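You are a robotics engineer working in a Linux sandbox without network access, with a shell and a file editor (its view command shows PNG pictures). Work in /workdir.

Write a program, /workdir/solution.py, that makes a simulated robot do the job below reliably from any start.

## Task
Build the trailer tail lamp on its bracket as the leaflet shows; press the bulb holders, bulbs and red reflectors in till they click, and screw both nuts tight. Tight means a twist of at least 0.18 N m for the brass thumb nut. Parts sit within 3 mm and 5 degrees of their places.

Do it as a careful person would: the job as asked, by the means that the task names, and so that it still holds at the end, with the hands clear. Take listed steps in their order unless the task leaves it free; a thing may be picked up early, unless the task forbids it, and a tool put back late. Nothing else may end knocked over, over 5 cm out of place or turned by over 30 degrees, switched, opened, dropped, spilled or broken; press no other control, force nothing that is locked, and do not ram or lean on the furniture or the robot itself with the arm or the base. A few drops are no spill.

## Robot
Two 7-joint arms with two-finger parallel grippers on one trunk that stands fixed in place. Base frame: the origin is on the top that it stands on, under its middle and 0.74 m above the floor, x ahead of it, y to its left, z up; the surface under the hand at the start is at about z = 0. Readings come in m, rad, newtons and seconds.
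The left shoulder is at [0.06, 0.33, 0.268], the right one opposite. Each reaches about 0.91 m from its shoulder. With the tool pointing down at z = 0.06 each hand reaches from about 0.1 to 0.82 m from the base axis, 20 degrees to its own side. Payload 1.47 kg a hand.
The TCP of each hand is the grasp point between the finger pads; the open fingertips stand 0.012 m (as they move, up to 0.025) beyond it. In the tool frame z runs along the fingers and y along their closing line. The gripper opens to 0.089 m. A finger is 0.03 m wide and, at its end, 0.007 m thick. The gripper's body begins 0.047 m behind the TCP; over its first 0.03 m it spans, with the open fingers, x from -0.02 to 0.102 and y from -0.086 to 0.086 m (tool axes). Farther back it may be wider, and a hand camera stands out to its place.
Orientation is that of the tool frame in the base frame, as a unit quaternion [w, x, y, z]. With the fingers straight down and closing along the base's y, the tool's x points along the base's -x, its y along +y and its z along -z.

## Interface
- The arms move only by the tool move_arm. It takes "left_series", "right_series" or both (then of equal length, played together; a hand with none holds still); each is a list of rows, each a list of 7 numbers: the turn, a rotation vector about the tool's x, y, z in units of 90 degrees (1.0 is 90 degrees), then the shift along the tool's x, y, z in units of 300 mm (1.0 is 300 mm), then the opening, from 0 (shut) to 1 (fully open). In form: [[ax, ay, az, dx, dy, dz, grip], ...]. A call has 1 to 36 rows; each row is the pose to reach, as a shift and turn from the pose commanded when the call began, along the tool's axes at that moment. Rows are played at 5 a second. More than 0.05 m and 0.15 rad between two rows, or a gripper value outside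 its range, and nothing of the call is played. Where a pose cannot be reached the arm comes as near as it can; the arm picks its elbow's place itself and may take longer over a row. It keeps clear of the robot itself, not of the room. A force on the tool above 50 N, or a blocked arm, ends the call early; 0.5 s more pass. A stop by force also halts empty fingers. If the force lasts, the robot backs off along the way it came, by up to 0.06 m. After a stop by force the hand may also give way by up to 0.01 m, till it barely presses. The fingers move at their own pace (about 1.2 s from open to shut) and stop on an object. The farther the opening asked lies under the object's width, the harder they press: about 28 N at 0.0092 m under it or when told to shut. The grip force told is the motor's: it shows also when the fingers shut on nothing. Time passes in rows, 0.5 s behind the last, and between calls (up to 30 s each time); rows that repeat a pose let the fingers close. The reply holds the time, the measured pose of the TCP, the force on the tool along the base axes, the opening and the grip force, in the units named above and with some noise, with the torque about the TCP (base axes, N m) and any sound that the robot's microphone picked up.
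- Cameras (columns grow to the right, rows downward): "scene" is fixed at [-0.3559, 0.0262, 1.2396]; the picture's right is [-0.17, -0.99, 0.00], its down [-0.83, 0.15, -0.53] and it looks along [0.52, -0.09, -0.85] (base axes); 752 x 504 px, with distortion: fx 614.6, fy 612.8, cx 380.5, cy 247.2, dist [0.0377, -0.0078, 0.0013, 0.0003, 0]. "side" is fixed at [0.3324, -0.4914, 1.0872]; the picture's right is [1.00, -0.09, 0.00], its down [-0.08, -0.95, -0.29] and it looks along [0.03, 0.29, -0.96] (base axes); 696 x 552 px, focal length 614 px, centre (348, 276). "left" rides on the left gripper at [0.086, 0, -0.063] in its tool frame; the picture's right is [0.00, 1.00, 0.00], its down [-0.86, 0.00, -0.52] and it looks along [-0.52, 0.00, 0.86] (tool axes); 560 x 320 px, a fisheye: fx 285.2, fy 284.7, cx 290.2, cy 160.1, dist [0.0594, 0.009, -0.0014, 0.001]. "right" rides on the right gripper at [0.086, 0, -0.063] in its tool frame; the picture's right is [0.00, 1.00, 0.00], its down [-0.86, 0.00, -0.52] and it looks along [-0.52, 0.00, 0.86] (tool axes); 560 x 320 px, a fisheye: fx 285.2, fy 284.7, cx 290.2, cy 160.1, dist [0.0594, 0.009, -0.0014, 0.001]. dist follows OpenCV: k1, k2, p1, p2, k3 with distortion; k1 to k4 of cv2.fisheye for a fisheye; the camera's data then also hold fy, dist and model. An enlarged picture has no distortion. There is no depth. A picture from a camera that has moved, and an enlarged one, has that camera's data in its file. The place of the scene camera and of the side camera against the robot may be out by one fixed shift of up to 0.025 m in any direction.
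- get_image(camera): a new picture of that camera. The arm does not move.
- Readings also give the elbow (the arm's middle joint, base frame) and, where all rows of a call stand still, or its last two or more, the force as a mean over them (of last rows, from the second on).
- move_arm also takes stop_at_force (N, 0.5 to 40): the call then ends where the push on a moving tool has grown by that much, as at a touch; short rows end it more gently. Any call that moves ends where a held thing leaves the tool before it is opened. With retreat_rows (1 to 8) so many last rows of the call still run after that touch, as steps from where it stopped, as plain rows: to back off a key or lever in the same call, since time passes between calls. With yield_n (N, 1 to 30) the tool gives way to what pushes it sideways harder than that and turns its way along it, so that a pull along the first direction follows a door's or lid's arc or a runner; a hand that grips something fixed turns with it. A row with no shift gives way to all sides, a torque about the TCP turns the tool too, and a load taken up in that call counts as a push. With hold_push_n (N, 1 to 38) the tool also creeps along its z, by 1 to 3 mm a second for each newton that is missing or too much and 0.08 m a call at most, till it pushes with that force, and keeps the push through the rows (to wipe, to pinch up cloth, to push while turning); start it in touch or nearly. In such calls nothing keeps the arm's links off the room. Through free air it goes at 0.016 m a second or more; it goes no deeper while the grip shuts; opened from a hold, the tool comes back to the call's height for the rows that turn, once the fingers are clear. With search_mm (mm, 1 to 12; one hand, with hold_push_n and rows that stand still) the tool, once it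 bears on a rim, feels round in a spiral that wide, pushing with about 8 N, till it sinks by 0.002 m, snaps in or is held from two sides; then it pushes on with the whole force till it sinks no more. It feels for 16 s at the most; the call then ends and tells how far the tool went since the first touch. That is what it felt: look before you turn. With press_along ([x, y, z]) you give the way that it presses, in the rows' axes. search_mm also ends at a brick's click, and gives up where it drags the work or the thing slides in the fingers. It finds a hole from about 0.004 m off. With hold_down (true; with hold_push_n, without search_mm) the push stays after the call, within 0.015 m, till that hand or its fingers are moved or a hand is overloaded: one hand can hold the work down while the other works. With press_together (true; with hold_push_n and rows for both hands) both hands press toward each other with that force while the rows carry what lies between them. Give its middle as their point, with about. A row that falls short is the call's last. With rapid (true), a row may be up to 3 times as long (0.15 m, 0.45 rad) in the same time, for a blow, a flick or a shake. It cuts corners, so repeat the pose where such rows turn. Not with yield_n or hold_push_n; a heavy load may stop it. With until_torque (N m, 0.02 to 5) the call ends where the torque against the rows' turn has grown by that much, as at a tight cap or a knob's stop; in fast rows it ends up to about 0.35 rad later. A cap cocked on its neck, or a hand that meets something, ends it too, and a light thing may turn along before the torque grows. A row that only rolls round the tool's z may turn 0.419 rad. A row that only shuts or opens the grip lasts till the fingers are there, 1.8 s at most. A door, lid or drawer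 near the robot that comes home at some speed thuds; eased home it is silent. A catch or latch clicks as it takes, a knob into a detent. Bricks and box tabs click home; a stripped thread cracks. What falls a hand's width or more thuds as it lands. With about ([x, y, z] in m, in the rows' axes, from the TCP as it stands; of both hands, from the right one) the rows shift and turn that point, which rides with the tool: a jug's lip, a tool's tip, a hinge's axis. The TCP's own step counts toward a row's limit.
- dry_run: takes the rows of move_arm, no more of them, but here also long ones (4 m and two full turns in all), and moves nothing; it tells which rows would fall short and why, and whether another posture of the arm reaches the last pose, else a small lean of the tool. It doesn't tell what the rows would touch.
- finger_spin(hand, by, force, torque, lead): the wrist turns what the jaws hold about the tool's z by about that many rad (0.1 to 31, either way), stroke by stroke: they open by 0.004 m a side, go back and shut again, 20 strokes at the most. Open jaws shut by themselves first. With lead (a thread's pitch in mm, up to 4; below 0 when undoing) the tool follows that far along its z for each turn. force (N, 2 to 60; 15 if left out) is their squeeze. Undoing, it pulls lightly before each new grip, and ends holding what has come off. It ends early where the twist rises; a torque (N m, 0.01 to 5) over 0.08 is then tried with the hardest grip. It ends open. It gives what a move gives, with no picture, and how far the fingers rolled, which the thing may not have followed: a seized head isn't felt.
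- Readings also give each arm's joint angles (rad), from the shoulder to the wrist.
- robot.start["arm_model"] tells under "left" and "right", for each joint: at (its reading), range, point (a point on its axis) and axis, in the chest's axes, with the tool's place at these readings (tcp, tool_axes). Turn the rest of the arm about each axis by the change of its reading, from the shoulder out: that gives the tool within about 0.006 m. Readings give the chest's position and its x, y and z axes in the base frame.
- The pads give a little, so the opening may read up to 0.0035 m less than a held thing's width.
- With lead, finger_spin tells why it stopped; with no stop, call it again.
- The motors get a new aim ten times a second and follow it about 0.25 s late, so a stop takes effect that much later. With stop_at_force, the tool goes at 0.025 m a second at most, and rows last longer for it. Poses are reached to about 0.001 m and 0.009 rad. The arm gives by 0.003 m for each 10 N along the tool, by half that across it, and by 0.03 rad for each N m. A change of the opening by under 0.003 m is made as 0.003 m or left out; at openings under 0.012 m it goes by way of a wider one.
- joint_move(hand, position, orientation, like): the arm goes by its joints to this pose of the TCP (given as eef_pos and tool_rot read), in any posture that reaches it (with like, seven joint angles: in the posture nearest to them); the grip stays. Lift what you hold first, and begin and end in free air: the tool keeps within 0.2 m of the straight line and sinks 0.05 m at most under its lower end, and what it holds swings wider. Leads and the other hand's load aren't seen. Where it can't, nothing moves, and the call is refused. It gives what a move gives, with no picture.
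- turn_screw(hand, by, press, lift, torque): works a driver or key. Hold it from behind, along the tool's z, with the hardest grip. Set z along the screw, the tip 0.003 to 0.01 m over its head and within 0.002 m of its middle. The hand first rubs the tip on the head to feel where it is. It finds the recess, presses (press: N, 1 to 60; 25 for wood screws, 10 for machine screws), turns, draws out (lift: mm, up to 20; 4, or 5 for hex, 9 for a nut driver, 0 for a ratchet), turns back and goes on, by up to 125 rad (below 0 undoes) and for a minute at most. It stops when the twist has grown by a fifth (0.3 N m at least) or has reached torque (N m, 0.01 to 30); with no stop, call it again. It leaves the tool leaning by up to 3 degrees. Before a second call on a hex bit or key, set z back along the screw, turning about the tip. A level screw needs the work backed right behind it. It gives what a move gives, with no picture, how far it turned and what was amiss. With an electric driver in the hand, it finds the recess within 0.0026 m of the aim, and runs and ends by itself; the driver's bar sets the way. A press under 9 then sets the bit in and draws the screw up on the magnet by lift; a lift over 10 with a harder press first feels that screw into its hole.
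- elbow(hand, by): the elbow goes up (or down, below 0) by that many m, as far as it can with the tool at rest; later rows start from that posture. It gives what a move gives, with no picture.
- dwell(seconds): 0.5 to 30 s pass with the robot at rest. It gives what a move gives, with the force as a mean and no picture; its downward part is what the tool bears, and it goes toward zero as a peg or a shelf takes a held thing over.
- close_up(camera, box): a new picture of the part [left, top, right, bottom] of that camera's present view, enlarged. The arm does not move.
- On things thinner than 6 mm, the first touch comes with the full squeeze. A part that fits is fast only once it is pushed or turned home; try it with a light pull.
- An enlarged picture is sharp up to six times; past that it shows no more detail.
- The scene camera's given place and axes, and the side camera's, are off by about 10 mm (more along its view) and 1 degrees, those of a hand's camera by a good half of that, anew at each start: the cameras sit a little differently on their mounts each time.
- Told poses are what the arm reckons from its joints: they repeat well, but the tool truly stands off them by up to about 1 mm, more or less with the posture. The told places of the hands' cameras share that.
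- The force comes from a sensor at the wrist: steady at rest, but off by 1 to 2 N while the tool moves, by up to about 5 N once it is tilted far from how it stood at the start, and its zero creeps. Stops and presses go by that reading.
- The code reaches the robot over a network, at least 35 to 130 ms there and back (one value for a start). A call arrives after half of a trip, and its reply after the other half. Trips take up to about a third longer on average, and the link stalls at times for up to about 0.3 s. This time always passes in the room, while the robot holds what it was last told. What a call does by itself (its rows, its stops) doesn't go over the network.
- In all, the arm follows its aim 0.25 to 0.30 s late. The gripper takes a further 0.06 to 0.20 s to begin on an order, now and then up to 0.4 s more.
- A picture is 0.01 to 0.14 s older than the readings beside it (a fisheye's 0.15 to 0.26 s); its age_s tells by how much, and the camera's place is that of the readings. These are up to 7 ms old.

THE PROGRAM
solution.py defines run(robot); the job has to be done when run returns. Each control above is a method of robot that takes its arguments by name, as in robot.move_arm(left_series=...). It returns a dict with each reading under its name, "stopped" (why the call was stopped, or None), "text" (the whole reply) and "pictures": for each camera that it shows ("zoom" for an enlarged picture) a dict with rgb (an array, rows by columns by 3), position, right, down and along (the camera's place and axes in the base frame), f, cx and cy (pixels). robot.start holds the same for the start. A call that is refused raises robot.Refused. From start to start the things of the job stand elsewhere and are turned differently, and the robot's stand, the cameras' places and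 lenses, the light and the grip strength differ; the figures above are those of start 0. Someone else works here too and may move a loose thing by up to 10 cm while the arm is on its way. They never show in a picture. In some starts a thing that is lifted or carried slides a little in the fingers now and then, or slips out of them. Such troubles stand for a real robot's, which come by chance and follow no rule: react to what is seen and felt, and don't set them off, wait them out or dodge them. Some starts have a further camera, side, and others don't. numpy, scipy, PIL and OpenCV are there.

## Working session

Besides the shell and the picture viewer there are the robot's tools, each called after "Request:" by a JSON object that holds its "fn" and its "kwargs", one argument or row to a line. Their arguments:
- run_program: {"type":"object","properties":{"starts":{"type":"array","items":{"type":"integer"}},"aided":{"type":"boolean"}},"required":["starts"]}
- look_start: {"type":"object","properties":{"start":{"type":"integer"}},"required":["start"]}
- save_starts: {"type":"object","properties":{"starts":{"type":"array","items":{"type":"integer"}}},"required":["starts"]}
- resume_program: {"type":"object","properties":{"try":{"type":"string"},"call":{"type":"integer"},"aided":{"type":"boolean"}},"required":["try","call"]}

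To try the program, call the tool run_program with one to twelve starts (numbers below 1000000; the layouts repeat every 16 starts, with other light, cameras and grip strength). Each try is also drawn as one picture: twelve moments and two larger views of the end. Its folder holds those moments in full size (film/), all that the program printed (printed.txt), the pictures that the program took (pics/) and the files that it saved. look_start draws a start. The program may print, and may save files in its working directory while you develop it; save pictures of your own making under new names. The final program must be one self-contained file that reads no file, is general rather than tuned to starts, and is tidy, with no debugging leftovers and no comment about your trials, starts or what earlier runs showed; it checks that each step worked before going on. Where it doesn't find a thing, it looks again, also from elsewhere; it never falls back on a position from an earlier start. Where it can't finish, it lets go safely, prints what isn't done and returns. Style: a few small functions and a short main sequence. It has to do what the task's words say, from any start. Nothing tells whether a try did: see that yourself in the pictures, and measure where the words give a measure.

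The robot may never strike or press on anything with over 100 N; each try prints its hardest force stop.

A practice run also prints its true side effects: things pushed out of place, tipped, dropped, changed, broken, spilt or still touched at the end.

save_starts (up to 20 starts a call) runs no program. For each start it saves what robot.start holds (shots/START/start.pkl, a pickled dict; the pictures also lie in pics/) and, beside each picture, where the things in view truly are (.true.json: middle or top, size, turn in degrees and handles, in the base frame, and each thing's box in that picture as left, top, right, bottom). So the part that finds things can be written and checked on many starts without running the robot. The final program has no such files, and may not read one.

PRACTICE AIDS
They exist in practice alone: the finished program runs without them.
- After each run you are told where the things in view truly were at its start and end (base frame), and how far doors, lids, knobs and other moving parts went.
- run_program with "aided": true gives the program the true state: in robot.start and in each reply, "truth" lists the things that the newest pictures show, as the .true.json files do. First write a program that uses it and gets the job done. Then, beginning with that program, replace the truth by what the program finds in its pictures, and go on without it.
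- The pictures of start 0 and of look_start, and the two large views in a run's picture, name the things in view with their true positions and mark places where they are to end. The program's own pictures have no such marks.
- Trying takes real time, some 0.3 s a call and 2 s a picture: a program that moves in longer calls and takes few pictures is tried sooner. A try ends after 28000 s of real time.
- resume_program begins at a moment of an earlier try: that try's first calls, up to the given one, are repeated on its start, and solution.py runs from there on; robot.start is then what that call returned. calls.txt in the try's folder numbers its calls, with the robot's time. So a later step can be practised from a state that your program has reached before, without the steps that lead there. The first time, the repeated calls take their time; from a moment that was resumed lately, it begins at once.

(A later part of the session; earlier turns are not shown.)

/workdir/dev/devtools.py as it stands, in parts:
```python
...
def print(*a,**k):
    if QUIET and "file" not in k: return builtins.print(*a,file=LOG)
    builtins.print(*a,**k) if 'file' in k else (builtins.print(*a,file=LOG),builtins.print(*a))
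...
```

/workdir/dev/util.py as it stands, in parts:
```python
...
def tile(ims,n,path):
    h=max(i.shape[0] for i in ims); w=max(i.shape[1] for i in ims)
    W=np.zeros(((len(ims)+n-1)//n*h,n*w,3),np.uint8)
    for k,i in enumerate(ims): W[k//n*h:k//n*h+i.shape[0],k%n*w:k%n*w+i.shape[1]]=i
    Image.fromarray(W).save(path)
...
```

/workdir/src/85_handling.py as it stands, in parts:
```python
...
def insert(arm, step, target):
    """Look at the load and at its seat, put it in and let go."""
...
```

Request:
{"fn": "run_program", "kwargs": {
  "starts": [145,150,130,131,132,133,135,136,137,138,139,157]
}}

```text
start 145: the program ran to its end; ended at 1898 s after 913 calls; force stops 0; side effects: none; picture: runs/038_start145/film.png
truly, at the start (base frame, m): blue lamp gasket middle [0.202, -0.024, 0.014], turned 4.0 degrees; black lamp cover middle [0.22, -0.475, 0.017], turned 0.0 degrees; chrome reflector cup middle [0.328, -0.393, 0.013], turned 112.0 degrees; orange lamp lens middle [0.197, -0.566, 0.019], turned -3.0 degrees; chrome reflector cup middle [0.058, -0.668, 0.013], turned -103.0 degrees; red lamp lens middle [-0.039, -0.39, 0.019], turned 48.0 degrees; chrome reflector cup middle [0.401, -0.653, 0.013], turned -56.0 degrees; white lamp lens middle [0.234, -0.692, 0.019], turned -89.0 degrees; nylon washer middle [0.094, 0.118, 0.02], turned -94.0 degrees; nylon washer middle [0.091, 0.068, 0.02], turned -94.0 degrees; orange bulb holder middle [-0.044, -0.188, 0.014], turned 79.0 degrees; orange lamp bulb middle [0.215, 0.114, 0.01], turned -80.0 degrees; red bulb holder middle [0.363, 0.118, 0.014], turned -74.0 degrees; red lamp bulb middle [0.153, -0.155, 0.013], turned -139.0 degrees; white bulb holder middle [0.327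, -0.182, 0.014], turned 162.0 degrees; white lamp bulb middle [-0.077, 0.066, 0.009], turned 175.0 degrees
truly, at the end (base frame, m): blue lamp gasket middle [0.22, -0.249, 0.016], turned 90.0 degrees; black lamp cover middle [0.221, -0.249, 0.035], turned 90.0 degrees; chrome reflector cup middle [0.22, -0.188, 0.031], turned -45.0 degrees; orange lamp lens middle [0.221, -0.187, 0.057], turned -120.0 degrees; chrome reflector cup middle [0.22, -0.312, 0.031], turned 152.0 degrees; red lamp lens middle [0.22, -0.249, 0.057], turned -42.0 degrees; chrome reflector cup middle [0.22, -0.25, 0.031], turned 127.0 degrees; white lamp lens middle [0.22, -0.312, 0.057], turned 135.0 degrees; nylon washer middle [0.22, -0.37, 0.053], turned 12.0 degrees; nylon washer middle [0.22, -0.131, 0.053], turned -98.0 degrees; orange bulb holder middle [0.22, -0.188, 0.018], turned -48.0 degrees; orange lamp bulb middle [0.22, -0.187, 0.042], turned 84.0 degrees; red bulb holder middle [0.22, -0.25, 0.018], turned 142.0 degrees; red lamp bulb middle [0.22, -0.25, 0.042], turned -40.0 degrees; white bulb holder middle [0.22, -0.312, 0.018], turned -17.0 degrees; white lamp bulb middle [0.22, -0.312, 0.042], turned 126.0 degrees
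the right arm finds no way; trying again
The lamp is built.

start 150: the program ran to its end; ended at 2100 s after 964 calls; force stops 0; side effects: none; picture: runs/038_start150/film.png
truly, at the start (base frame, m): blue lamp gasket middle [0.238, -0.023, 0.014], turned 1.0 degrees; black lamp cover middle [0.117, -0.449, 0.017], turned 2.0 degrees; chrome reflector cup middle [0.299, -0.198, 0.013], turned -103.0 degrees; orange lamp lens middle [0.31, -0.399, 0.019], turned 67.0 degrees; chrome reflector cup middle [0.067, -0.667, 0.013], turned 67.0 degrees; red lamp lens middle [-0.013, -0.228, 0.019], turned -156.0 degrees; chrome reflector cup middle [0.302, -0.649, 0.013], turned 15.0 degrees; white lamp lens middle [0.082, -0.576, 0.019], turned -90.0 degrees; nylon washer middle [0.111, 0.105, 0.02], turned -94.0 degrees; nylon washer middle [0.108, 0.056, 0.02], turned -94.0 degrees; orange bulb holder middle [0.233, 0.082, 0.014], turned 115.0 degrees; orange lamp bulb middle [0.098, -0.109, 0.01], turned 113.0 degrees; red bulb holder middle [0.4, 0.142, 0.014], turned 7.0 degrees; white bulb holder middle [0.054, -0.111, 0.014], turned -13.0 degrees; white lamp bulb middle [0.16, -0.267, 0.013], turned 27.0 degrees; brass thumb nut middle [0.188, 0.174, 0.01], turned -19.0 degrees
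truly, at the end (base frame, m): blue lamp gasket middle [0.22, -0.249, 0.016], turned 89.0 degrees; black lamp cover middle [0.22, -0.251, 0.035], turned -90.0 degrees; chrome reflector cup middle [0.22, -0.188, 0.031], turned -111.0 degrees; orange lamp lens middle [0.221, -0.188, 0.057], turned -76.0 degrees; chrome reflector cup middle [0.22, -0.312, 0.031], turned -45.0 degrees; red lamp lens middle [0.22, -0.25, 0.057], turned -156.0 degrees; white lamp lens middle [0.22, -0.313, 0.057], turned -90.0 degrees; nylon washer middle [0.219, -0.37, 0.053], turned 24.0 degrees; nylon washer middle [0.22, -0.131, 0.053], turned -88.0 degrees; orange bulb holder middle [0.22, -0.188, 0.019], turned 117.0 degrees; red bulb holder middle [0.22, -0.25, 0.018], turned -137.0 degrees; white lamp bulb middle [0.22, -0.312, 0.042], turned -34.0 degrees; brass thumb nut middle [0.22, -0.13, 0.064], turned 160.0 degrees; round red reflector middle [0.154, -0.13, 0.011], turned -47.0 degrees; brass thumb nut middle [0.22, -0.37, 0.064], turned -154.0 degrees; round red reflector middle [0.154, -0.37, 0.011], turned 38.0 degrees
the fingers did not close on the orange holder; trying again
The lamp is built.

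start 130: the program ran to its end; ended at 1534 s after 757 calls; force stops 0; side effects: none; picture: runs/038_start130/film.png
truly, at the start (base frame, m): blue lamp gasket middle [0.549, 0.324, 0.014], turned -46.0 degrees; black lamp cover middle [0.298, -0.05, 0.017], turned -47.0 degrees; chrome reflector cup middle [0.025, 0.104, 0.013], turned 105.0 degrees; orange lamp lens middle [0.083, -0.062, 0.019], turned -91.0 degrees; chrome reflector cup middle [0.422, 0.009, 0.013], turned 21.0 degrees; red lamp lens middle [0.094, -0.185, 0.019], turned 21.0 degrees; chrome reflector cup middle [0.196, 0.296, 0.013], turned 158.0 degrees; white lamp lens middle [0.247, -0.122, 0.019], turned 146.0 degrees; nylon washer middle [0.625, 0.487, 0.02], turned -154.0 degrees; nylon washer middle [0.58, 0.465, 0.02], turned -154.0 degrees; orange bulb holder middle [0.839, 0.206, 0.014], turned -43.0 degrees; orange lamp bulb middle [0.556, 0.567, 0.009], turned 36.0 degrees; red bulb holder middle [0.555, 0.153, 0.014], turned 112.0 degrees; red lamp bulb middle [0.527, 0.076, 0.009], turned -176.0 degrees; white bulb holder middle [0.693, 0.397, 0.014], turned -172.0 degrees; white lamp bulb middle [0.744, 0.427, 0.009], turned -123.0 degrees
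truly, at the end (base frame, m): blue lamp gasket middle [0.403, 0.163, 0.016], turned -135.0 degrees; black lamp cover middle [0.403, 0.162, 0.035], turned 45.0 degrees; orange lamp lens middle [0.447, 0.207, 0.057], turned -46.0 degrees; chrome reflector cup middle [0.447, 0.206, 0.031], turned 43.0 degrees; red lamp lens middle [0.403, 0.163, 0.057], turned -76.0 degrees; chrome reflector cup middle [0.403, 0.163, 0.031], turned -8.0 degrees; white lamp lens middle [0.361, 0.119, 0.057], turned 176.0 degrees; nylon washer middle [0.319, 0.078, 0.053], turned 142.0 degrees; nylon washer middle [0.488, 0.247, 0.053], turned -171.0 degrees; orange bulb holder middle [0.447, 0.206, 0.018], turned 174.0 degrees; orange lamp bulb middle [0.447, 0.206, 0.042], turned 3.0 degrees; red bulb holder middle [0.403, 0.163, 0.018], turned 104.0 degrees; red lamp bulb middle [0.403, 0.163, 0.042], turned 46.0 degrees; white bulb holder middle [0.359, 0.119, 0.018], turned 143.0 degrees; white lamp bulb middle [0.359, 0.119, 0.042], turned -82.0 degrees; brass thumb nut middle [0.318, 0.078, 0.064], turned 102.0 degrees
The lamp is built.

start 131: the program ran to its end; ended at 1663 s after 799 calls; force stops 0; side effects: none; picture: runs/038_start131/film.png
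truly, at the start (base frame, m): blue lamp gasket middle [0.582, 0.318, 0.014], turned -45.0 degrees; black lamp cover middle [0.21, 0.079, 0.017], turned -46.0 degrees; chrome reflector cup middle [-0.001, 0.177, 0.013], turned 22.0 degrees; orange lamp lens middle [0.205, 0.277, 0.019], turned 161.0 degrees; chrome reflector cup middle [0.463, 0.039, 0.013], turned -133.0 degrees; red lamp lens middle [0.162, -0.023, 0.019], turned 134.0 degrees; chrome reflector cup middle [0.318, -0.289, 0.013], turned -135.0 degrees; white lamp lens middle [0.105, -0.191, 0.019], turned 100.0 degrees; nylon washer middle [0.573, 0.502, 0.02], turned -135.0 degrees; nylon washer middle [0.537, 0.467, 0.02], turned -135.0 degrees; orange bulb holder middle [0.845, 0.335, 0.014], turned 18.0 degrees; orange lamp bulb middle [0.361, 0.453, 0.01], turned -36.0 degrees; red bulb holder middle [0.314, 0.234, 0.014], turned -40.0 degrees; red lamp bulb middle [0.876, 0.15, 0.009], turned -65.0 degrees; white bulb holder middle [0.482, 0.491, 0.014], turned 152.0 degrees; white lamp bulb middle [0.71, 0.373, 0.009], turned -167.0 degrees
truly, at the end (base frame, m): blue lamp gasket middle [0.403, 0.162, 0.016], turned -135.0 degrees; black lamp cover middle [0.403, 0.162, 0.035], turned 46.0 degrees; chrome reflector cup middle [0.403, 0.163, 0.031], turned -106.0 degrees; orange lamp lens middle [0.447, 0.206, 0.057], turned -39.0 degrees; chrome reflector cup middle [0.447, 0.207, 0.031], turned -117.0 degrees; red lamp lens middle [0.403, 0.163, 0.057], turned 176.0 degrees; chrome reflector cup middle [0.359, 0.119, 0.031], turned -106.0 degrees; white lamp lens middle [0.359, 0.118, 0.057], turned 18.0 degrees; nylon washer middle [0.319, 0.077, 0.053], turned 165.0 degrees;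 nylon washer middle [0.487, 0.247, 0.053], turned -172.0 degrees; orange bulb holder middle [0.447, 0.206, 0.018], turned -123.0 degrees; orange lamp bulb middle [0.447, 0.206, 0.042], turned -138.0 degrees; red bulb holder middle [0.403, 0.163, 0.018], turned -46.0 degrees; red lamp bulb middle [0.403, 0.163, 0.042], turned -119.0 degrees; white bulb holder middle [0.359, 0.119, 0.018], turned 90.0 degrees; white lamp bulb middle [0.358, 0.119, 0.042], turned 82.0 degrees
the nut slipped out of the fingers; trying again
The lamp is built.

start 132: the program ran to its end; ended at 1595 s after 788 calls; force stops 0; side effects: none; picture: runs/038_start132/film.png
truly, at the start (base frame, m): blue lamp gasket middle [0.362, 0.428, 0.014], turned 2.0 degrees; black lamp cover middle [0.473, -0.127, 0.017], turned -92.0 degrees; chrome reflector cup middle [0.102, -0.241, 0.013], turned 105.0 degrees; orange lamp lens middle [0.224, -0.049, 0.019], turned -153.0 degrees; chrome reflector cup middle [0.192, -0.16, 0.013], turned -156.0 degrees; red lamp lens middle [0.189, 0.051, 0.019], turned -163.0 degrees; chrome reflector cup middle [0.479, 0.213, 0.013], turned -67.0 degrees; white lamp lens middle [0.36, -0.186, 0.019], turned 15.0 degrees; nylon washer middle [0.25, 0.56, 0.02], turned -90.0 degrees; nylon washer middle [0.25, 0.51, 0.02], turned -90.0 degrees; orange bulb holder middle [0.238, 0.325, 0.014], turned 149.0 degrees; orange lamp bulb middle [0.383, 0.637, 0.01], turned 99.0 degrees; red bulb holder middle [0.503, 0.675, 0.014], turned 163.0 degrees; red lamp bulb middle [0.448, 0.562, 0.009], turned -4.0 degrees; white bulb holder middle [0.353, 0.59, 0.014], turned -16.0 degrees; white lamp bulb middle [0.142, 0.501, 0.009],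 turned 152.0 degrees
truly, at the end (base frame, m): blue lamp gasket middle [0.37, 0.2, 0.016], turned -90.0 degrees; black lamp cover middle [0.371, 0.199, 0.035], turned -90.0 degrees; chrome reflector cup middle [0.37, 0.138, 0.031], turned 127.0 degrees; orange lamp lens middle [0.371, 0.262, 0.057], turned -100.0 degrees; chrome reflector cup middle [0.371, 0.2, 0.031], turned -103.0 degrees; red lamp lens middle [0.371, 0.2, 0.057], turned -119.0 degrees; chrome reflector cup middle [0.371, 0.261, 0.031], turned -67.0 degrees; white lamp lens middle [0.37, 0.138, 0.057], turned 45.0 degrees; nylon washer middle [0.369, 0.08, 0.053], turned 177.0 degrees; nylon washer middle [0.37, 0.319, 0.053], turned -127.0 degrees; orange bulb holder middle [0.37, 0.262, 0.018], turned 14.0 degrees; orange lamp bulb middle [0.37, 0.262, 0.042], turned 87.0 degrees; red bulb holder middle [0.37, 0.2, 0.018], turned 102.0 degrees; red lamp bulb middle [0.37, 0.2, 0.042], turned 38.0 degrees; white bulb holder middle [0.37, 0.138, 0.018], turned -91.0 degrees; white lamp bulb middle [0.369, 0.138, 0.042], turned 135.0 degrees
the right arm finds no way; trying again
The lamp is built.

start 133: the program ran to its end; ended at 1637 s after 797 calls; force stops 0; side effects: none; picture: runs/038_start133/film.png
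truly, at the start (base frame, m): blue lamp gasket middle [0.397, 0.174, 0.014], turned 0.0 degrees; black lamp cover middle [0.338, -0.354, 0.017], turned 84.0 degrees; chrome reflector cup middle [0.54, -0.507, 0.013], turned 83.0 degrees; orange lamp lens middle [0.137, -0.41, 0.019], turned -32.0 degrees; chrome reflector cup middle [0.546, -0.382, 0.013], turned -123.0 degrees; red lamp lens middle [0.478, -0.014, 0.019], turned -165.0 degrees; chrome reflector cup middle [0.218, -0.271, 0.013], turned 155.0 degrees; white lamp lens middle [0.267, -0.548, 0.019], turned -112.0 degrees; nylon washer middle [0.251, 0.302, 0.02], turned -89.0 degrees; nylon washer middle [0.252, 0.252, 0.02], turned -89.0 degrees; orange bulb holder middle [0.201, 0.126, 0.014], turned -89.0 degrees; orange lamp bulb middle [0.377, 0.26, 0.009], turned 70.0 degrees; red bulb holder middle [0.175, -0.02, 0.014], turned 68.0 degrees; red lamp bulb middle [0.157, 0.334, 0.009], turned 37.0 degrees; white bulb holder middle [0.206, 0.056, 0.014], turned -166.0 degrees; white lamp bulb middle [0.24, -0.117, 0.009], turned -89.0 degrees
truly, at the end (base frame, m): blue lamp gasket middle [0.37, -0.049, 0.016], turned -91.0 degrees; black lamp cover middle [0.37, -0.051, 0.035], turned 90.0 degrees; chrome reflector cup middle [0.37, -0.112, 0.031], turned 131.0 degrees; orange lamp lens middle [0.37, 0.012, 0.057], turned 118.0 degrees; chrome reflector cup middle [0.371, -0.05, 0.031], turned -78.0 degrees; red lamp lens middle [0.37, -0.051, 0.057], turned -157.0 degrees; chrome reflector cup middle [0.369, 0.012, 0.031], turned -47.0 degrees; white lamp lens middle [0.371, -0.112, 0.057], turned -30.0 degrees; nylon washer middle [0.37, -0.17, 0.053], turned -25.0 degrees; nylon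 washer middle [0.37, 0.07, 0.053], turned -99.0 degrees; orange bulb holder middle [0.369, 0.012, 0.019], turned -112.0 degrees; orange lamp bulb middle [0.368, 0.014, 0.042], turned -34.0 degrees; red bulb holder middle [0.37, -0.05, 0.018], turned 44.0 degrees; red lamp bulb middle [0.37, -0.05, 0.042], turned -59.0 degrees; white bulb holder middle [0.37, -0.112, 0.018], turned 157.0 degrees; white lamp bulb middle [0.37, -0.112, 0.042], turned 45.0 degrees
The lamp is built.

start 135: the program ran to its end; ended at 1641 s after 826 calls; force stops 0; side effects: none; picture: runs/038_start135/film.png
truly, at the start (base frame, m): blue lamp gasket middle [0.572, 0.305, 0.014], turned -40.0 degrees; black lamp cover middle [0.231, -0.024, 0.017], turned -45.0 degrees; chrome reflector cup middle [0.329, 0.322, 0.013], turned -55.0 degrees; orange lamp lens middle [0.095, 0.161, 0.019], turned -123.0 degrees; chrome reflector cup middle [0.194, 0.25, 0.013], turned 20.0 degrees; red lamp lens middle [0.107, -0.018, 0.019], turned -103.0 degrees; chrome reflector cup middle [0.303, -0.211, 0.013], turned -131.0 degrees; white lamp lens middle [0.169, -0.077, 0.019], turned -113.0 degrees; nylon washer middle [0.588, 0.481, 0.02], turned -131.0 degrees; nylon washer middle [0.555, 0.443, 0.02], turned -131.0 degrees; orange bulb holder middle [0.753, 0.329, 0.014], turned 123.0 degrees; orange lamp bulb middle [0.222, 0.345, 0.009], turned -67.0 degrees; red bulb holder middle [0.693, 0.298, 0.014], turned 52.0 degrees; red lamp bulb middle [0.739, 0.553, 0.009], turned 35.0 degrees; white bulb holder middle [0.491, 0.596, 0.014], turned 55.0 degrees; white lamp bulb middle [0.57, 0.149, 0.009], turned 66.0 degrees
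truly, at the end (base frame, m): blue lamp gasket middle [0.402, 0.162, 0.016], turned -135.0 degrees; black lamp cover middle [0.403, 0.163, 0.035], turned 45.0 degrees; chrome reflector cup middle [0.447, 0.206, 0.031], turned -70.0 degrees; orange lamp lens middle [0.447, 0.206, 0.057], turned 65.0 degrees; chrome reflector cup middle [0.404, 0.162, 0.031], turned 13.0 degrees; red lamp lens middle [0.404, 0.163, 0.057], turned -103.0 degrees; chrome reflector cup middle [0.359, 0.119, 0.031], turned -101.0 degrees; white lamp lens middle [0.36, 0.119, 0.057], turned -75.0 degrees; nylon washer middle [0.318, 0.078, 0.053], turned 167.0 degrees; nylon washer middle [0.488, 0.247, 0.053], turned -155.0 degrees; orange bulb holder middle [0.447, 0.207, 0.018], turned 107.0 degrees; orange lamp bulb middle [0.446, 0.207, 0.042], turned -119.0 degrees; red bulb holder middle [0.403, 0.163, 0.018], turned 29.0 degrees; red lamp bulb middle [0.403, 0.163, 0.042], turned 51.0 degrees; white bulb holder middle [0.359, 0.119, 0.018], turned -13.0 degrees; white lamp bulb middle [0.359, 0.119, 0.042], turned 13.0 degrees
The lamp is built.

start 136: the program ran to its end; ended at 1517 s after 748 calls; force stops 0; side effects: none; picture: runs/038_start136/film.png
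truly, at the start (base frame, m): blue lamp gasket middle [0.37, 0.175, 0.014], turned 0.0 degrees; black lamp cover middle [0.37, -0.275, 0.017], turned 0.0 degrees; chrome reflector cup middle [0.198, -0.104, 0.013], turned -145.0 degrees; orange lamp lens middle [0.375, -0.447, 0.019], turned 80.0 degrees; chrome reflector cup middle [0.542, -0.356, 0.013], turned -111.0 degrees; red lamp lens middle [0.182, -0.276, 0.019], turned 78.0 degrees; chrome reflector cup middle [0.252, -0.391, 0.013], turned 126.0 degrees; white lamp lens middle [0.527, -0.461, 0.019], turned -157.0 degrees; nylon washer middle [0.25, 0.31, 0.02], turned -90.0 degrees; nylon washer middle [0.25, 0.26, 0.02], turned -90.0 degrees; orange bulb holder middle [0.192, 0.269, 0.014], turned -166.0 degrees; orange lamp bulb middle [0.461, -0.001, 0.009], turned -107.0 degrees; red bulb holder middle [0.294, 0.372, 0.014], turned -73.0 degrees; red lamp bulb middle [0.424, 0.309, 0.009], turned -88.0 degrees; white bulb holder middle [0.691, 0.34, 0.014], turned -53.0 degrees; white lamp bulb middle [0.504, 0.405, 0.009], turned 167.0 degrees
truly, at the end (base frame, m): blue lamp gasket middle [0.37, -0.049, 0.016], turned -90.0 degrees; black lamp cover middle [0.37, -0.049, 0.035], turned 90.0 degrees; chrome reflector cup middle [0.37, 0.012, 0.031], turned -115.0 degrees; orange lamp lens middle [0.37, 0.012, 0.057], turned 148.0 degrees; chrome reflector cup middle [0.37, -0.05, 0.031], turned -66.0 degrees; red lamp lens middle [0.37, -0.05, 0.057], turned -118.0 degrees; chrome reflector cup middle [0.37, -0.111, 0.031], turned -106.0 degrees; white lamp lens middle [0.37, -0.111, 0.057], turned -105.0 degrees; nylon washer middle [0.37, -0.17, 0.053], turned -26.0 degrees; nylon washer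 middle [0.37, 0.07, 0.053], turned -111.0 degrees; orange bulb holder middle [0.37, 0.012, 0.019], turned -114.0 degrees; orange lamp bulb middle [0.369, 0.011, 0.042], turned -52.0 degrees; red bulb holder middle [0.37, -0.05, 0.018], turned 24.0 degrees; red lamp bulb middle [0.37, -0.05, 0.042], turned -30.0 degrees; white bulb holder middle [0.37, -0.112, 0.018], turned -105.0 degrees; white lamp bulb middle [0.37, -0.111, 0.042], turned 32.0 degrees
The lamp is built.

start 137: the program ran to its end; ended at 1526 s after 739 calls; force stops 0; side effects: none; picture: runs/038_start137/film.png
truly, at the start (base frame, m): blue lamp gasket middle [0.32, 0.175, 0.014], turned 0.0 degrees; black lamp cover middle [0.137, -0.058, 0.017], turned 107.0 degrees; chrome reflector cup middle [0.314, -0.286, 0.013], turned -91.0 degrees; orange lamp lens middle [0.151, -0.416, 0.019], turned 113.0 degrees; chrome reflector cup middle [0.173, -0.289, 0.013], turned -92.0 degrees; red lamp lens middle [0.415, -0.168, 0.019], turned -171.0 degrees; chrome reflector cup middle [0.417, -0.291, 0.013], turned 180.0 degrees; white lamp lens middle [0.448, -0.427, 0.019], turned 82.0 degrees; nylon washer middle [0.24, 0.345, 0.02], turned -74.0 degrees; nylon washer middle [0.253, 0.296, 0.02], turned -74.0 degrees; orange bulb holder middle [0.443, 0.233, 0.014], turned 175.0 degrees; orange lamp bulb middle [0.173, 0.409, 0.01], turned -136.0 degrees; red bulb holder middle [0.508, 0.352, 0.014], turned 37.0 degrees; red lamp bulb middle [0.323, 0.44, 0.009], turned 11.0 degrees; white bulb holder middle [0.406, 0.1, 0.014], turned -8.0 degrees; white lamp bulb middle [0.428, 0.021, 0.009], turned 95.0 degrees
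truly, at the end (base frame, m): blue lamp gasket middle [0.32, -0.05, 0.016], turned -90.0 degrees; black lamp cover middle [0.319, -0.05, 0.035], turned 90.0 degrees; chrome reflector cup middle [0.32, 0.011, 0.031], turned -76.0 degrees; orange lamp lens middle [0.32, 0.011, 0.057], turned -112.0 degrees; chrome reflector cup middle [0.32, -0.112, 0.031], turned -151.0 degrees; red lamp lens middle [0.32, -0.05, 0.057], turned -148.0 degrees; chrome reflector cup middle [0.32, -0.05, 0.031], turned -158.0 degrees; white lamp lens middle [0.32, -0.111, 0.057], turned 134.0 degrees; nylon washer middle [0.32, -0.17, 0.053], turned -4.0 degrees; nylon washer middle [0.32, 0.07, 0.053], turned 0.0 degrees; orange bulb holder middle [0.32, 0.012, 0.018], turned 176.0 degrees; orange lamp bulb middle [0.32, 0.012, 0.042], turned -109.0 degrees; red bulb holder middle [0.32, -0.05, 0.018], turned -23.0 degrees; red lamp bulb middle [0.32, -0.05, 0.042], turned -147.0 degrees; white bulb holder middle [0.32, -0.112, 0.018], turned -30.0 degrees; white lamp bulb middle [0.32, -0.111, 0.042], turned -105.0 degrees
The lamp is built.

start 138: the program ran to its end; ended at 1580 s after 777 calls; force stops 1, the hardest at 50 N; side effects: none; picture: runs/038_start138/film.png
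truly, at the start (base frame, m): blue lamp gasket middle [0.37, 0.175, 0.014], turned 0.0 degrees; black lamp cover middle [0.336, -0.309, 0.017], turned -177.0 degrees; chrome reflector cup middle [0.171, -0.025, 0.013], turned -166.0 degrees; orange lamp lens middle [0.227, -0.449, 0.019], turned -114.0 degrees; chrome reflector cup middle [0.481, -0.138, 0.013], turned 166.0 degrees; red lamp lens middle [0.369, -0.494, 0.019], turned 3.0 degrees; chrome reflector cup middle [0.582, -0.524, 0.013], turned -56.0 degrees; white lamp lens middle [0.578, -0.364, 0.019], turned -110.0 degrees; nylon washer middle [0.247, 0.342, 0.02], turned -97.0 degrees; nylon washer middle [0.242, 0.292, 0.02], turned -97.0 degrees; orange bulb holder middle [0.431, 0.348, 0.014], turned -82.0 degrees; orange lamp bulb middle [0.409, 0.28, 0.009], turned 151.0 degrees; red bulb holder middle [0.484, 0.322, 0.014], turned -28.0 degrees; red lamp bulb middle [0.392, 0.414, 0.009], turned -147.0 degrees; white bulb holder middle [0.123, 0.264, 0.014], turned 39.0 degrees; white lamp bulb middle [0.428, 0.038, 0.009], turned 89.0 degrees
truly, at the end (base frame, m): blue lamp gasket middle [0.37, -0.051, 0.016], turned -90.0 degrees; black lamp cover middle [0.371, -0.051, 0.035], turned -90.0 degrees; chrome reflector cup middle [0.37, -0.05, 0.031], turned -143.0 degrees; orange lamp lens middle [0.371, 0.012, 0.057], turned 29.0 degrees; chrome reflector cup middle [0.37, 0.012, 0.031], turned 166.0 degrees; red lamp lens middle [0.37, -0.05, 0.057], turned 70.0 degrees; chrome reflector cup middle [0.37, -0.112, 0.031], turned -3.0 degrees; white lamp lens middle [0.371, -0.112, 0.057], turned -72.0 degrees; nylon washer middle [0.37, -0.17, 0.053], turned -46.0 degrees; nylon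 washer middle [0.371, 0.07, 0.053], turned -46.0 degrees; orange bulb holder middle [0.37, 0.012, 0.018], turned -126.0 degrees; orange lamp bulb middle [0.37, 0.012, 0.042], turned -46.0 degrees; red bulb holder middle [0.37, -0.05, 0.018], turned -81.0 degrees; red lamp bulb middle [0.37, -0.05, 0.042], turned 6.0 degrees; white bulb holder middle [0.37, -0.112, 0.018], turned -124.0 degrees; white lamp bulb middle [0.37, -0.112, 0.042], turned 2.0 degrees
the fingers did not close on the white holder; trying again
The lamp is built.

start 139: the program ran to its end; ended at 1713 s after 830 calls; force stops 0; side effects: none; picture: runs/038_start139/film.png
truly, at the start (base frame, m): blue lamp gasket middle [0.315, 0.184, 0.014], turned -1.0 degrees; black lamp cover middle [0.436, -0.229, 0.017], turned -97.0 degrees; chrome reflector cup middle [0.104, -0.094, 0.013], turned 136.0 degrees; orange lamp lens middle [0.132, -0.252, 0.019], turned 85.0 degrees; chrome reflector cup middle [0.322, -0.385, 0.013], turned -166.0 degrees; red lamp lens middle [0.217, -0.328, 0.019], turned -152.0 degrees; chrome reflector cup middle [0.367, -0.493, 0.013], turned -156.0 degrees; white lamp lens middle [0.134, -0.49, 0.019], turned -115.0 degrees; nylon washer middle [0.176, 0.329, 0.02], turned -101.0 degrees; nylon washer middle [0.167, 0.28, 0.02], turned -101.0 degrees; orange bulb holder middle [0.532, 0.232, 0.014], turned -110.0 degrees; orange lamp bulb middle [0.456, 0.082, 0.009], turned -169.0 degrees; red bulb holder middle [0.28, 0.307, 0.014], turned -165.0 degrees; red lamp bulb middle [0.313, 0.13, 0.01], turned 161.0 degrees; white bulb holder middle [0.438, -0.003, 0.014], turned 180.0 degrees; white lamp bulb middle [0.326, 0.373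, 0.009], turned 161.0 degrees
truly, at the end (base frame, m): blue lamp gasket middle [0.319, -0.05, 0.016], turned -90.0 degrees; black lamp cover middle [0.319, -0.05, 0.035], turned -90.0 degrees; chrome reflector cup middle [0.32, 0.012, 0.031], turned -178.0 degrees; orange lamp lens middle [0.32, 0.012, 0.057], turned 25.0 degrees; chrome reflector cup middle [0.32, -0.05, 0.031], turned -1.0 degrees; red lamp lens middle [0.32, -0.05, 0.057], turned 126.0 degrees; chrome reflector cup middle [0.32, -0.112, 0.031], turned -88.0 degrees; white lamp lens middle [0.32, -0.112, 0.057], turned 126.0 degrees; nylon washer middle [0.32, -0.17, 0.053], turned -56.0 degrees; nylon washer middle [0.319, 0.07, 0.053], turned -55.0 degrees; orange bulb holder middle [0.32, 0.012, 0.018], turned -146.0 degrees; orange lamp bulb middle [0.32, 0.011, 0.042], turned 135.0 degrees; red bulb holder middle [0.32, -0.05, 0.018], turned 172.0 degrees; red lamp bulb middle [0.32, -0.05, 0.042], turned 141.0 degrees; white bulb holder middle [0.32, -0.112, 0.018], turned 180.0 degrees; white lamp bulb middle [0.319, -0.111, 0.042], turned -38.0 degrees
the fingers did not close on the white bulb; trying again
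The lamp is built.

start 157: the program ran to its end; ended at 1620 s after 794 calls; force stops 1, the hardest at 50 N; side effects: none; picture: runs/038_start157/film.png
truly, at the start (base frame, m): blue lamp gasket middle [0.287, 0.433, 0.014], turned 1.0 degrees; black lamp cover middle [0.477, 0.127, 0.017], turned 85.0 degrees; chrome reflector cup middle [0.63, -0.143, 0.013], turned 127.0 degrees; orange lamp lens middle [0.491, -0.267, 0.019], turned -143.0 degrees; chrome reflector cup middle [0.466, -0.13, 0.013], turned 150.0 degrees; red lamp lens middle [0.184, 0.123, 0.019], turned 163.0 degrees; chrome reflector cup middle [0.226, -0.33, 0.013], turned 84.0 degrees; white lamp lens middle [0.106, -0.063, 0.019], turned 67.0 degrees; nylon washer middle [0.331, 0.594, 0.02], turned -104.0 degrees; nylon washer middle [0.32, 0.546, 0.02], turned -104.0 degrees; orange bulb holder middle [0.451, 0.657, 0.014], turned -55.0 degrees; orange lamp bulb middle [0.509, 0.599, 0.009], turned 69.0 degrees; red bulb holder middle [0.209, 0.209, 0.014], turned 153.0 degrees; red lamp bulb middle [0.304, 0.288, 0.013], turned 51.0 degrees; white bulb holder middle [0.606, 0.52, 0.014], turned -142.0 degrees; white lamp bulb middle [0.252, 0.34, 0.009], turned -118.0 degrees
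truly, at the end (base frame, m): blue lamp gasket middle [0.37, 0.199, 0.016], turned -90.0 degrees; black lamp cover middle [0.369, 0.201, 0.035], turned 90.0 degrees; chrome reflector cup middle [0.37, 0.2, 0.031], turned 173.0 degrees; orange lamp lens middle [0.369, 0.262, 0.057], turned -90.0 degrees; chrome reflector cup middle [0.369, 0.262, 0.031], turned -172.0 degrees; red lamp lens middle [0.369, 0.2, 0.057], turned 151.0 degrees; chrome reflector cup middle [0.37, 0.138, 0.031], turned -72.0 degrees; white lamp lens middle [0.369, 0.138, 0.057], turned 93.0 degrees; nylon washer middle [0.371, 0.08, 0.053], turned 171.0 degrees; nylon washer middle [0.371, 0.32, 0.053], turned -149.0 degrees; orange bulb holder middle [0.37, 0.262, 0.019], turned -108.0 degrees; orange lamp bulb middle [0.369, 0.262, 0.042], turned 54.0 degrees; red bulb holder middle [0.37, 0.2, 0.018], turned 135.0 degrees; red lamp bulb middle [0.37, 0.2, 0.042], turned 37.0 degrees; white bulb holder middle [0.37, 0.138, 0.018], turned 165.0 degrees; white lamp bulb middle [0.37, 0.138, 0.042], turned -161.0 degrees
the fingers did not close on the cup; trying again
The lamp is built.
```

```bash
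cd /workdir; md5sum solution.py /tmp/solution_038.py; ls runs | tail -15; ls runs/038_start131; ls runs/038_start131/film; cat dev/util.py
```

```text
31517bb866a7c68a19b9923bbf657499  solution.py
31517bb866a7c68a19b9923bbf657499  /tmp/solution_038.py
037_start129
037_start134
037_start141
038_start130
038_start131
038_start132
038_start133
038_start135
038_start136
038_start137
038_start138
038_start139
038_start145
038_start150
038_start157
calls.txt
film
film.png
pics
printed.txt
solution.py
00_0s.png
01_43s.png
02_98s.png
03_175s.png
04_248s.png
05_384s.png
06_527s.png
07_814s.png
08_954s.png
09_1129s.png
10_1390s.png
11_1663s.png
import json,glob,pickle,numpy as np,cv2
from PIL import Image
def start(s): return pickle.load(open(f'/workdir/shots/{s}/start.pkl','rb'))
def truth(s):
    T={}
    for f in glob.glob(f'/workdir/shots/{s}/pics/*.true.json'):
        for t in json.load(open(f))['things']: T[(t['name'],tuple(t['centre']))]=t
    return list(T.values())
def loadpic(base):
    p=json.load(open(base+'.json'))
    for k in ('position','right','down','along','dist'):
        if k in p: p[k]=np.array(p[k])
    p['rgb']=np.array(Image.open(base+'.png').convert('RGB'))
    return p
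def project(p,P):
    d=np.asarray(P,float)-p['position']
    x,y,z=d@p['right'],d@p['down'],d@p['along']
    m=p.get('model')
    if m=='fisheye':
        r=np.hypot(x,y)+1e-12; t=np.arctan2(r,z); k=p['dist']
        td=t*(1+k[0]*t**2+k[1]*t**4+k[2]*t**6+k[3]*t**8)
        u,v=x/r*td,y/r*td
    else:
        z=np.where(z>1e-3,z,1e-3)
        u,v=x/z,y/z
        if m=='radial':
            k=p['dist']; r2=np.minimum(u*u+v*v,2); s=1+k[0]*r2+k[1]*r2**2+k[4]*r2**3
            u,v=u*s+2*k[2]*u*v+k[3]*(r2+2*u*u), v*s+k[2]*(r2+2*v*v)+2*k[3]*u*v
    return np.stack([p['f']*u+p['cx'],p.get('fy',p['f'])*v+p['cy']],-1)
def ortho(p,x0,x1,y0,y1,res,z=0):
    X,Y=np.meshgrid(np.arange(x1,x0,-res),np.arange(y1,y0,-res),indexing='ij')
    uv=project(p,np.stack([X,Y,np.full_like(X,z)],-1)).astype(np.float32)
    return cv2.remap(p['rgb'],uv[...,0],uv[...,1],cv2.INTER_LINEAR)
def tile(ims,n,path):
    h=max(i.shape[0] for i in ims); w=max(i.shape[1] for i in ims)
    W=np.zeros(((len(ims)+n-1)//n*h,n*w,3),np.uint8)
    for k,i in enumerate(ims): W[k//n*h:k//n*h+i.shape[0],k%n*w:k%n*w+i.shape[1]]=i
    Image.fromarray(W).save(path)
from scipy.spatial.transform import Rotation as Rot
np.set_printoptions(precision=4,suppress=True,linewidth=150)
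def plane(p,o,ex,ey,x0,x1,y0,y1,res,grid=0.02):
    X,Y=np.meshgrid(np.arange(x0,x1,res),np.arange(y1,y0,-res))
    uv=project(p,np.array(o)+X[...,None]*np.array(ex)+Y[...,None]*np.array(ey)).astype(np.float32)
    im=cv2.remap(p['rgb'],uv[...,0],uv[...,1],cv2.INTER_CUBIC)
    if grid:
        ov=im.copy()
        for x in np.arange(np.ceil(x0/grid),x1/grid)*grid:
            c=int(round((x-x0)/res)); cv2.line(ov,(c,0),(c,9999),(0,255,0),1); cv2.putText(im,'%d'%round(x*1000),(c+1,10),0,.33,(255,0,255),1)
        for y in np.arange(np.ceil(y0/grid),y1/grid)*grid:
            c=int(round((y1-y)/res)); cv2.line(ov,(0,c),(9999,c),(0,255,0),1); cv2.putText(im,'%d'%round(y*1000),(1,c-1),0,.33,(255,0,255),1)
        im=cv2.addWeighted(im,.75,ov,.25,0)
    return im
def pose(st,h):
    q=st[h+'_tool_rot']; return np.array(st[h+'_eef_pos']),Rot.from_quat([*q[1:],q[0]]).as_matrix()
```

View /workdir/runs/038_start131/film.png

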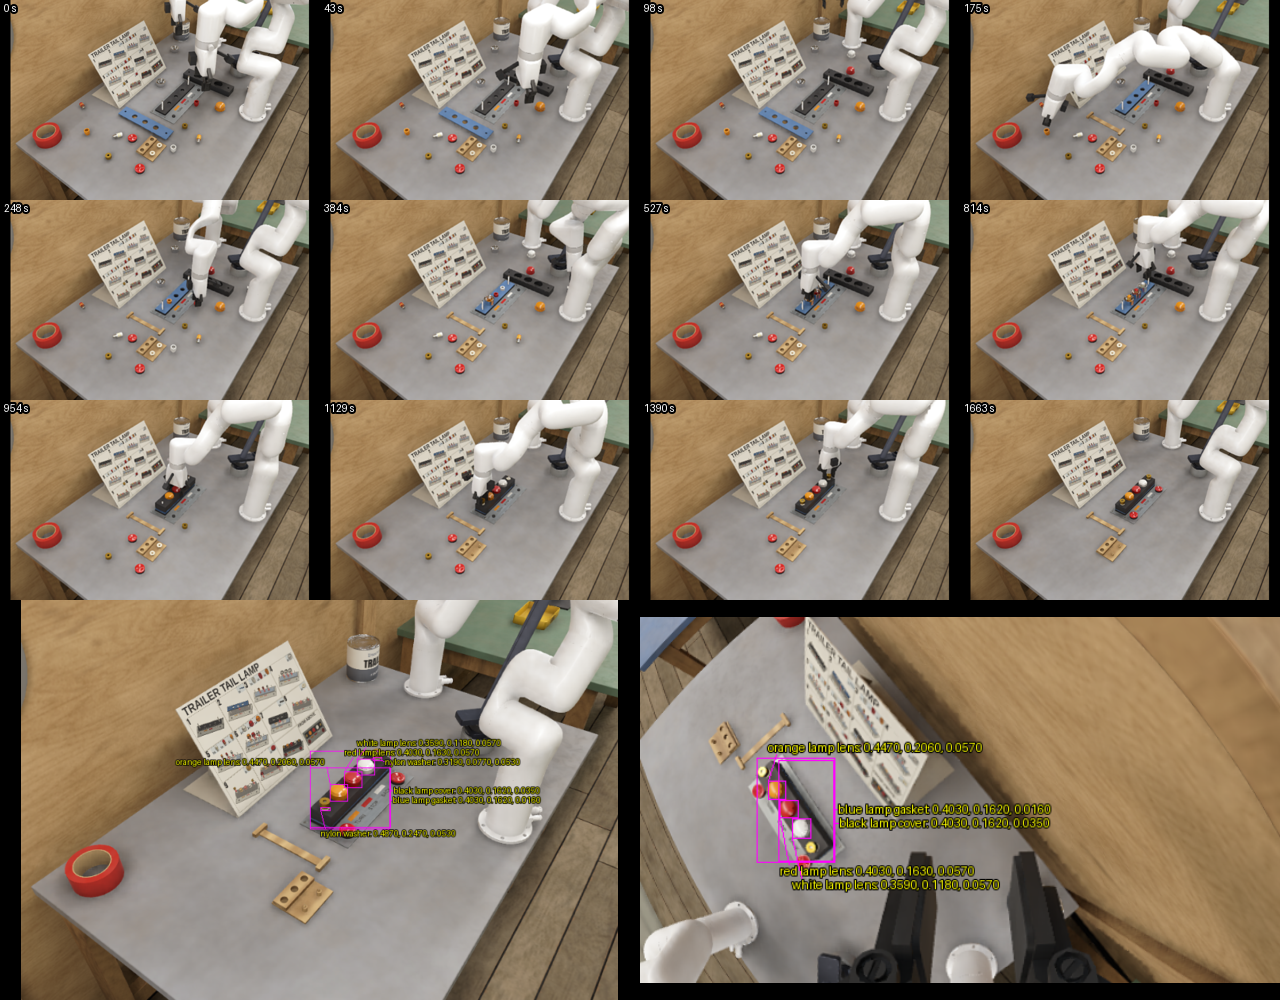

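```bash
cd /workdir; python3 -c "
from PIL import Image
import glob
for f in sorted(glob.glob('runs/038_start*/film.png')): print(f, Image.open(f).size)
print(Image.open('runs/038_start131/film/11_1663s.png').size)
"; for d in runs/038_start*; do echo == $d; cat $d/printed.txt | head -20; done; head -c 1500 runs/038_start138/calls.txt
```

```text
runs/038_start130/film.png (1280, 1000)
runs/038_start131/film.png (1280, 1000)
runs/038_start132/film.png (1280, 1000)
runs/038_start133/film.png (1280, 1000)
runs/038_start135/film.png (1280, 1000)
runs/038_start136/film.png (1280, 1000)
runs/038_start137/film.png (1280, 1000)
runs/038_start138/film.png (1280, 1000)
runs/038_start139/film.png (1280, 1000)
runs/038_start145/film.png (1280, 1000)
runs/038_start150/film.png (1280, 1000)
runs/038_start157/film.png (1280, 1000)
(640, 400)
== runs/038_start130
The lamp is built.
== runs/038_start131
the nut slipped out of the fingers; trying again
The lamp is built.
== runs/038_start132
the right arm finds no way; trying again
The lamp is built.
== runs/038_start133
The lamp is built.
== runs/038_start135
The lamp is built.
== runs/038_start136
The lamp is built.
== runs/038_start137
The lamp is built.
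== runs/038_start138
the fingers did not close on the white holder; trying again
The lamp is built.
== runs/038_start139
the fingers did not close on the white bulb; trying again
The lamp is built.
== runs/038_start145
the right arm finds no way; trying again
The lamp is built.
== runs/038_start150
the fingers did not close on the orange holder; trying again
The lamp is built.
== runs/038_start157
the fingers did not close on the cup; trying again
The lamp is built.
1 3.6 s joint_move
2 7.5 s joint_move
3 8.5 s dwell
4 8.6 s close_up
5 9.7 s dwell
6 9.7 s close_up
7 15.7 s joint_move
8 17.8 s joint_move
9 19.4 s joint_move
10 21.7 s joint_move
11 22.7 s dwell
12 22.8 s close_up
13 25.6 s joint_move
14 26.6 s dwell
15 26.7 s close_up
16 31.6 s joint_move
17 32.6 s dwell
18 32.7 s close_up
19 34.6 s joint_move
20 36.3 s joint_move
21 37.3 s dwell
22 37.4 s close_up
23 40.6 s joint_move
24 41.7 s dwell
25 41.7 s close_up
26 43.9 s joint_move
27 45.0 s dwell
28 45.0 s close_up
29 46.8 s joint_move
30 47.8 s dwell
31 47.9 s close_up
32 50.6 s joint_move
33 51.6 s dwell
34 51.7 s close_up
35 53.5 s joint_move
36 54.6 s dwell
37 54.6 s close_up
38 58.5 s joint_move
39 60.7 s joint_move
40 63.0 s joint_move
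41 64.0 s dwell
42 64.1 s close_up
43 67.1 s joint_move
44 68.2 s dwell
45 68.2 s close_up
46 72.3 s joint_move
47 73.3 s dwell
48 73.4 s close_up
49 76.0 s joint_move
50 77.1 s dwell
51 77.2 s close_up
52 80.4 s joint_move
53 81.4 s dwell
54 81.5 s close_up
55 83.3 s joint_move
56 84.3 s dwell
57 84.4 s close_up
58 87.2 s joint_move
59 88.2 s dwell
60 88.3 s close_up
61 90.7 s joint_move
62 91.8 s dwell
63 91.8 s close_up
64 94.6 s joint_move
65 95.7 s dwell
66 95.7 s close_up
67 128.4 s joint_move
68 129.5 s dwell
69 129.5 s close_up
70 132.3 s move_arm
71 133.9 s joint_move
72 134.9 s dwell
73 135.0 s close_up
74 136.0 s move_arm
75 136.8 s move_arm
76 139.4 s move_arm
77 141.1 s move_arm
78 142.4 s move_arm
79 144.7 s joint_move
80 145.8 
```

```bash
cd /workdir; python3 -c "
import sys; sys.path.insert(0,'dev')
from util import *
fs=sorted(glob.glob('runs/038_start*/film'))
for k in range(2):
    ims=[]
    for d in fs[6*k:6*k+6]:
        f=sorted(glob.glob(d+'/*.png'))[-1]
        im=np.array(Image.open(f).convert('RGB')).copy()
        cv2.putText(im,d.split('/')[1],(5,20),0,.6,(255,0,255),2)
        ims.append(im)
    tile(ims,2,f'/tmp/end{k}.png')
"; ls runs/038_start138/pics | tail -8; ls runs/038_start138/pics | wc -l; grep -v -E "(joint_move|dwell|close_up|move_arm|get_image)$" runs/038_start138/calls.txt | head -40
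```

```text
797_zoom.json
797_zoom.png
809_zoom.json
809_zoom.png
820_zoom.json
820_zoom.png
832_zoom.json
832_zoom.png
206
617 1093.0 s finger_spin
624 1150.2 s finger_spin
631 1208.1 s finger_spin
638 1228.1 s finger_spin
672 1315.8 s finger_spin
679 1374.7 s finger_spin
686 1433.1 s finger_spin
693 1454.0 s finger_spin
```

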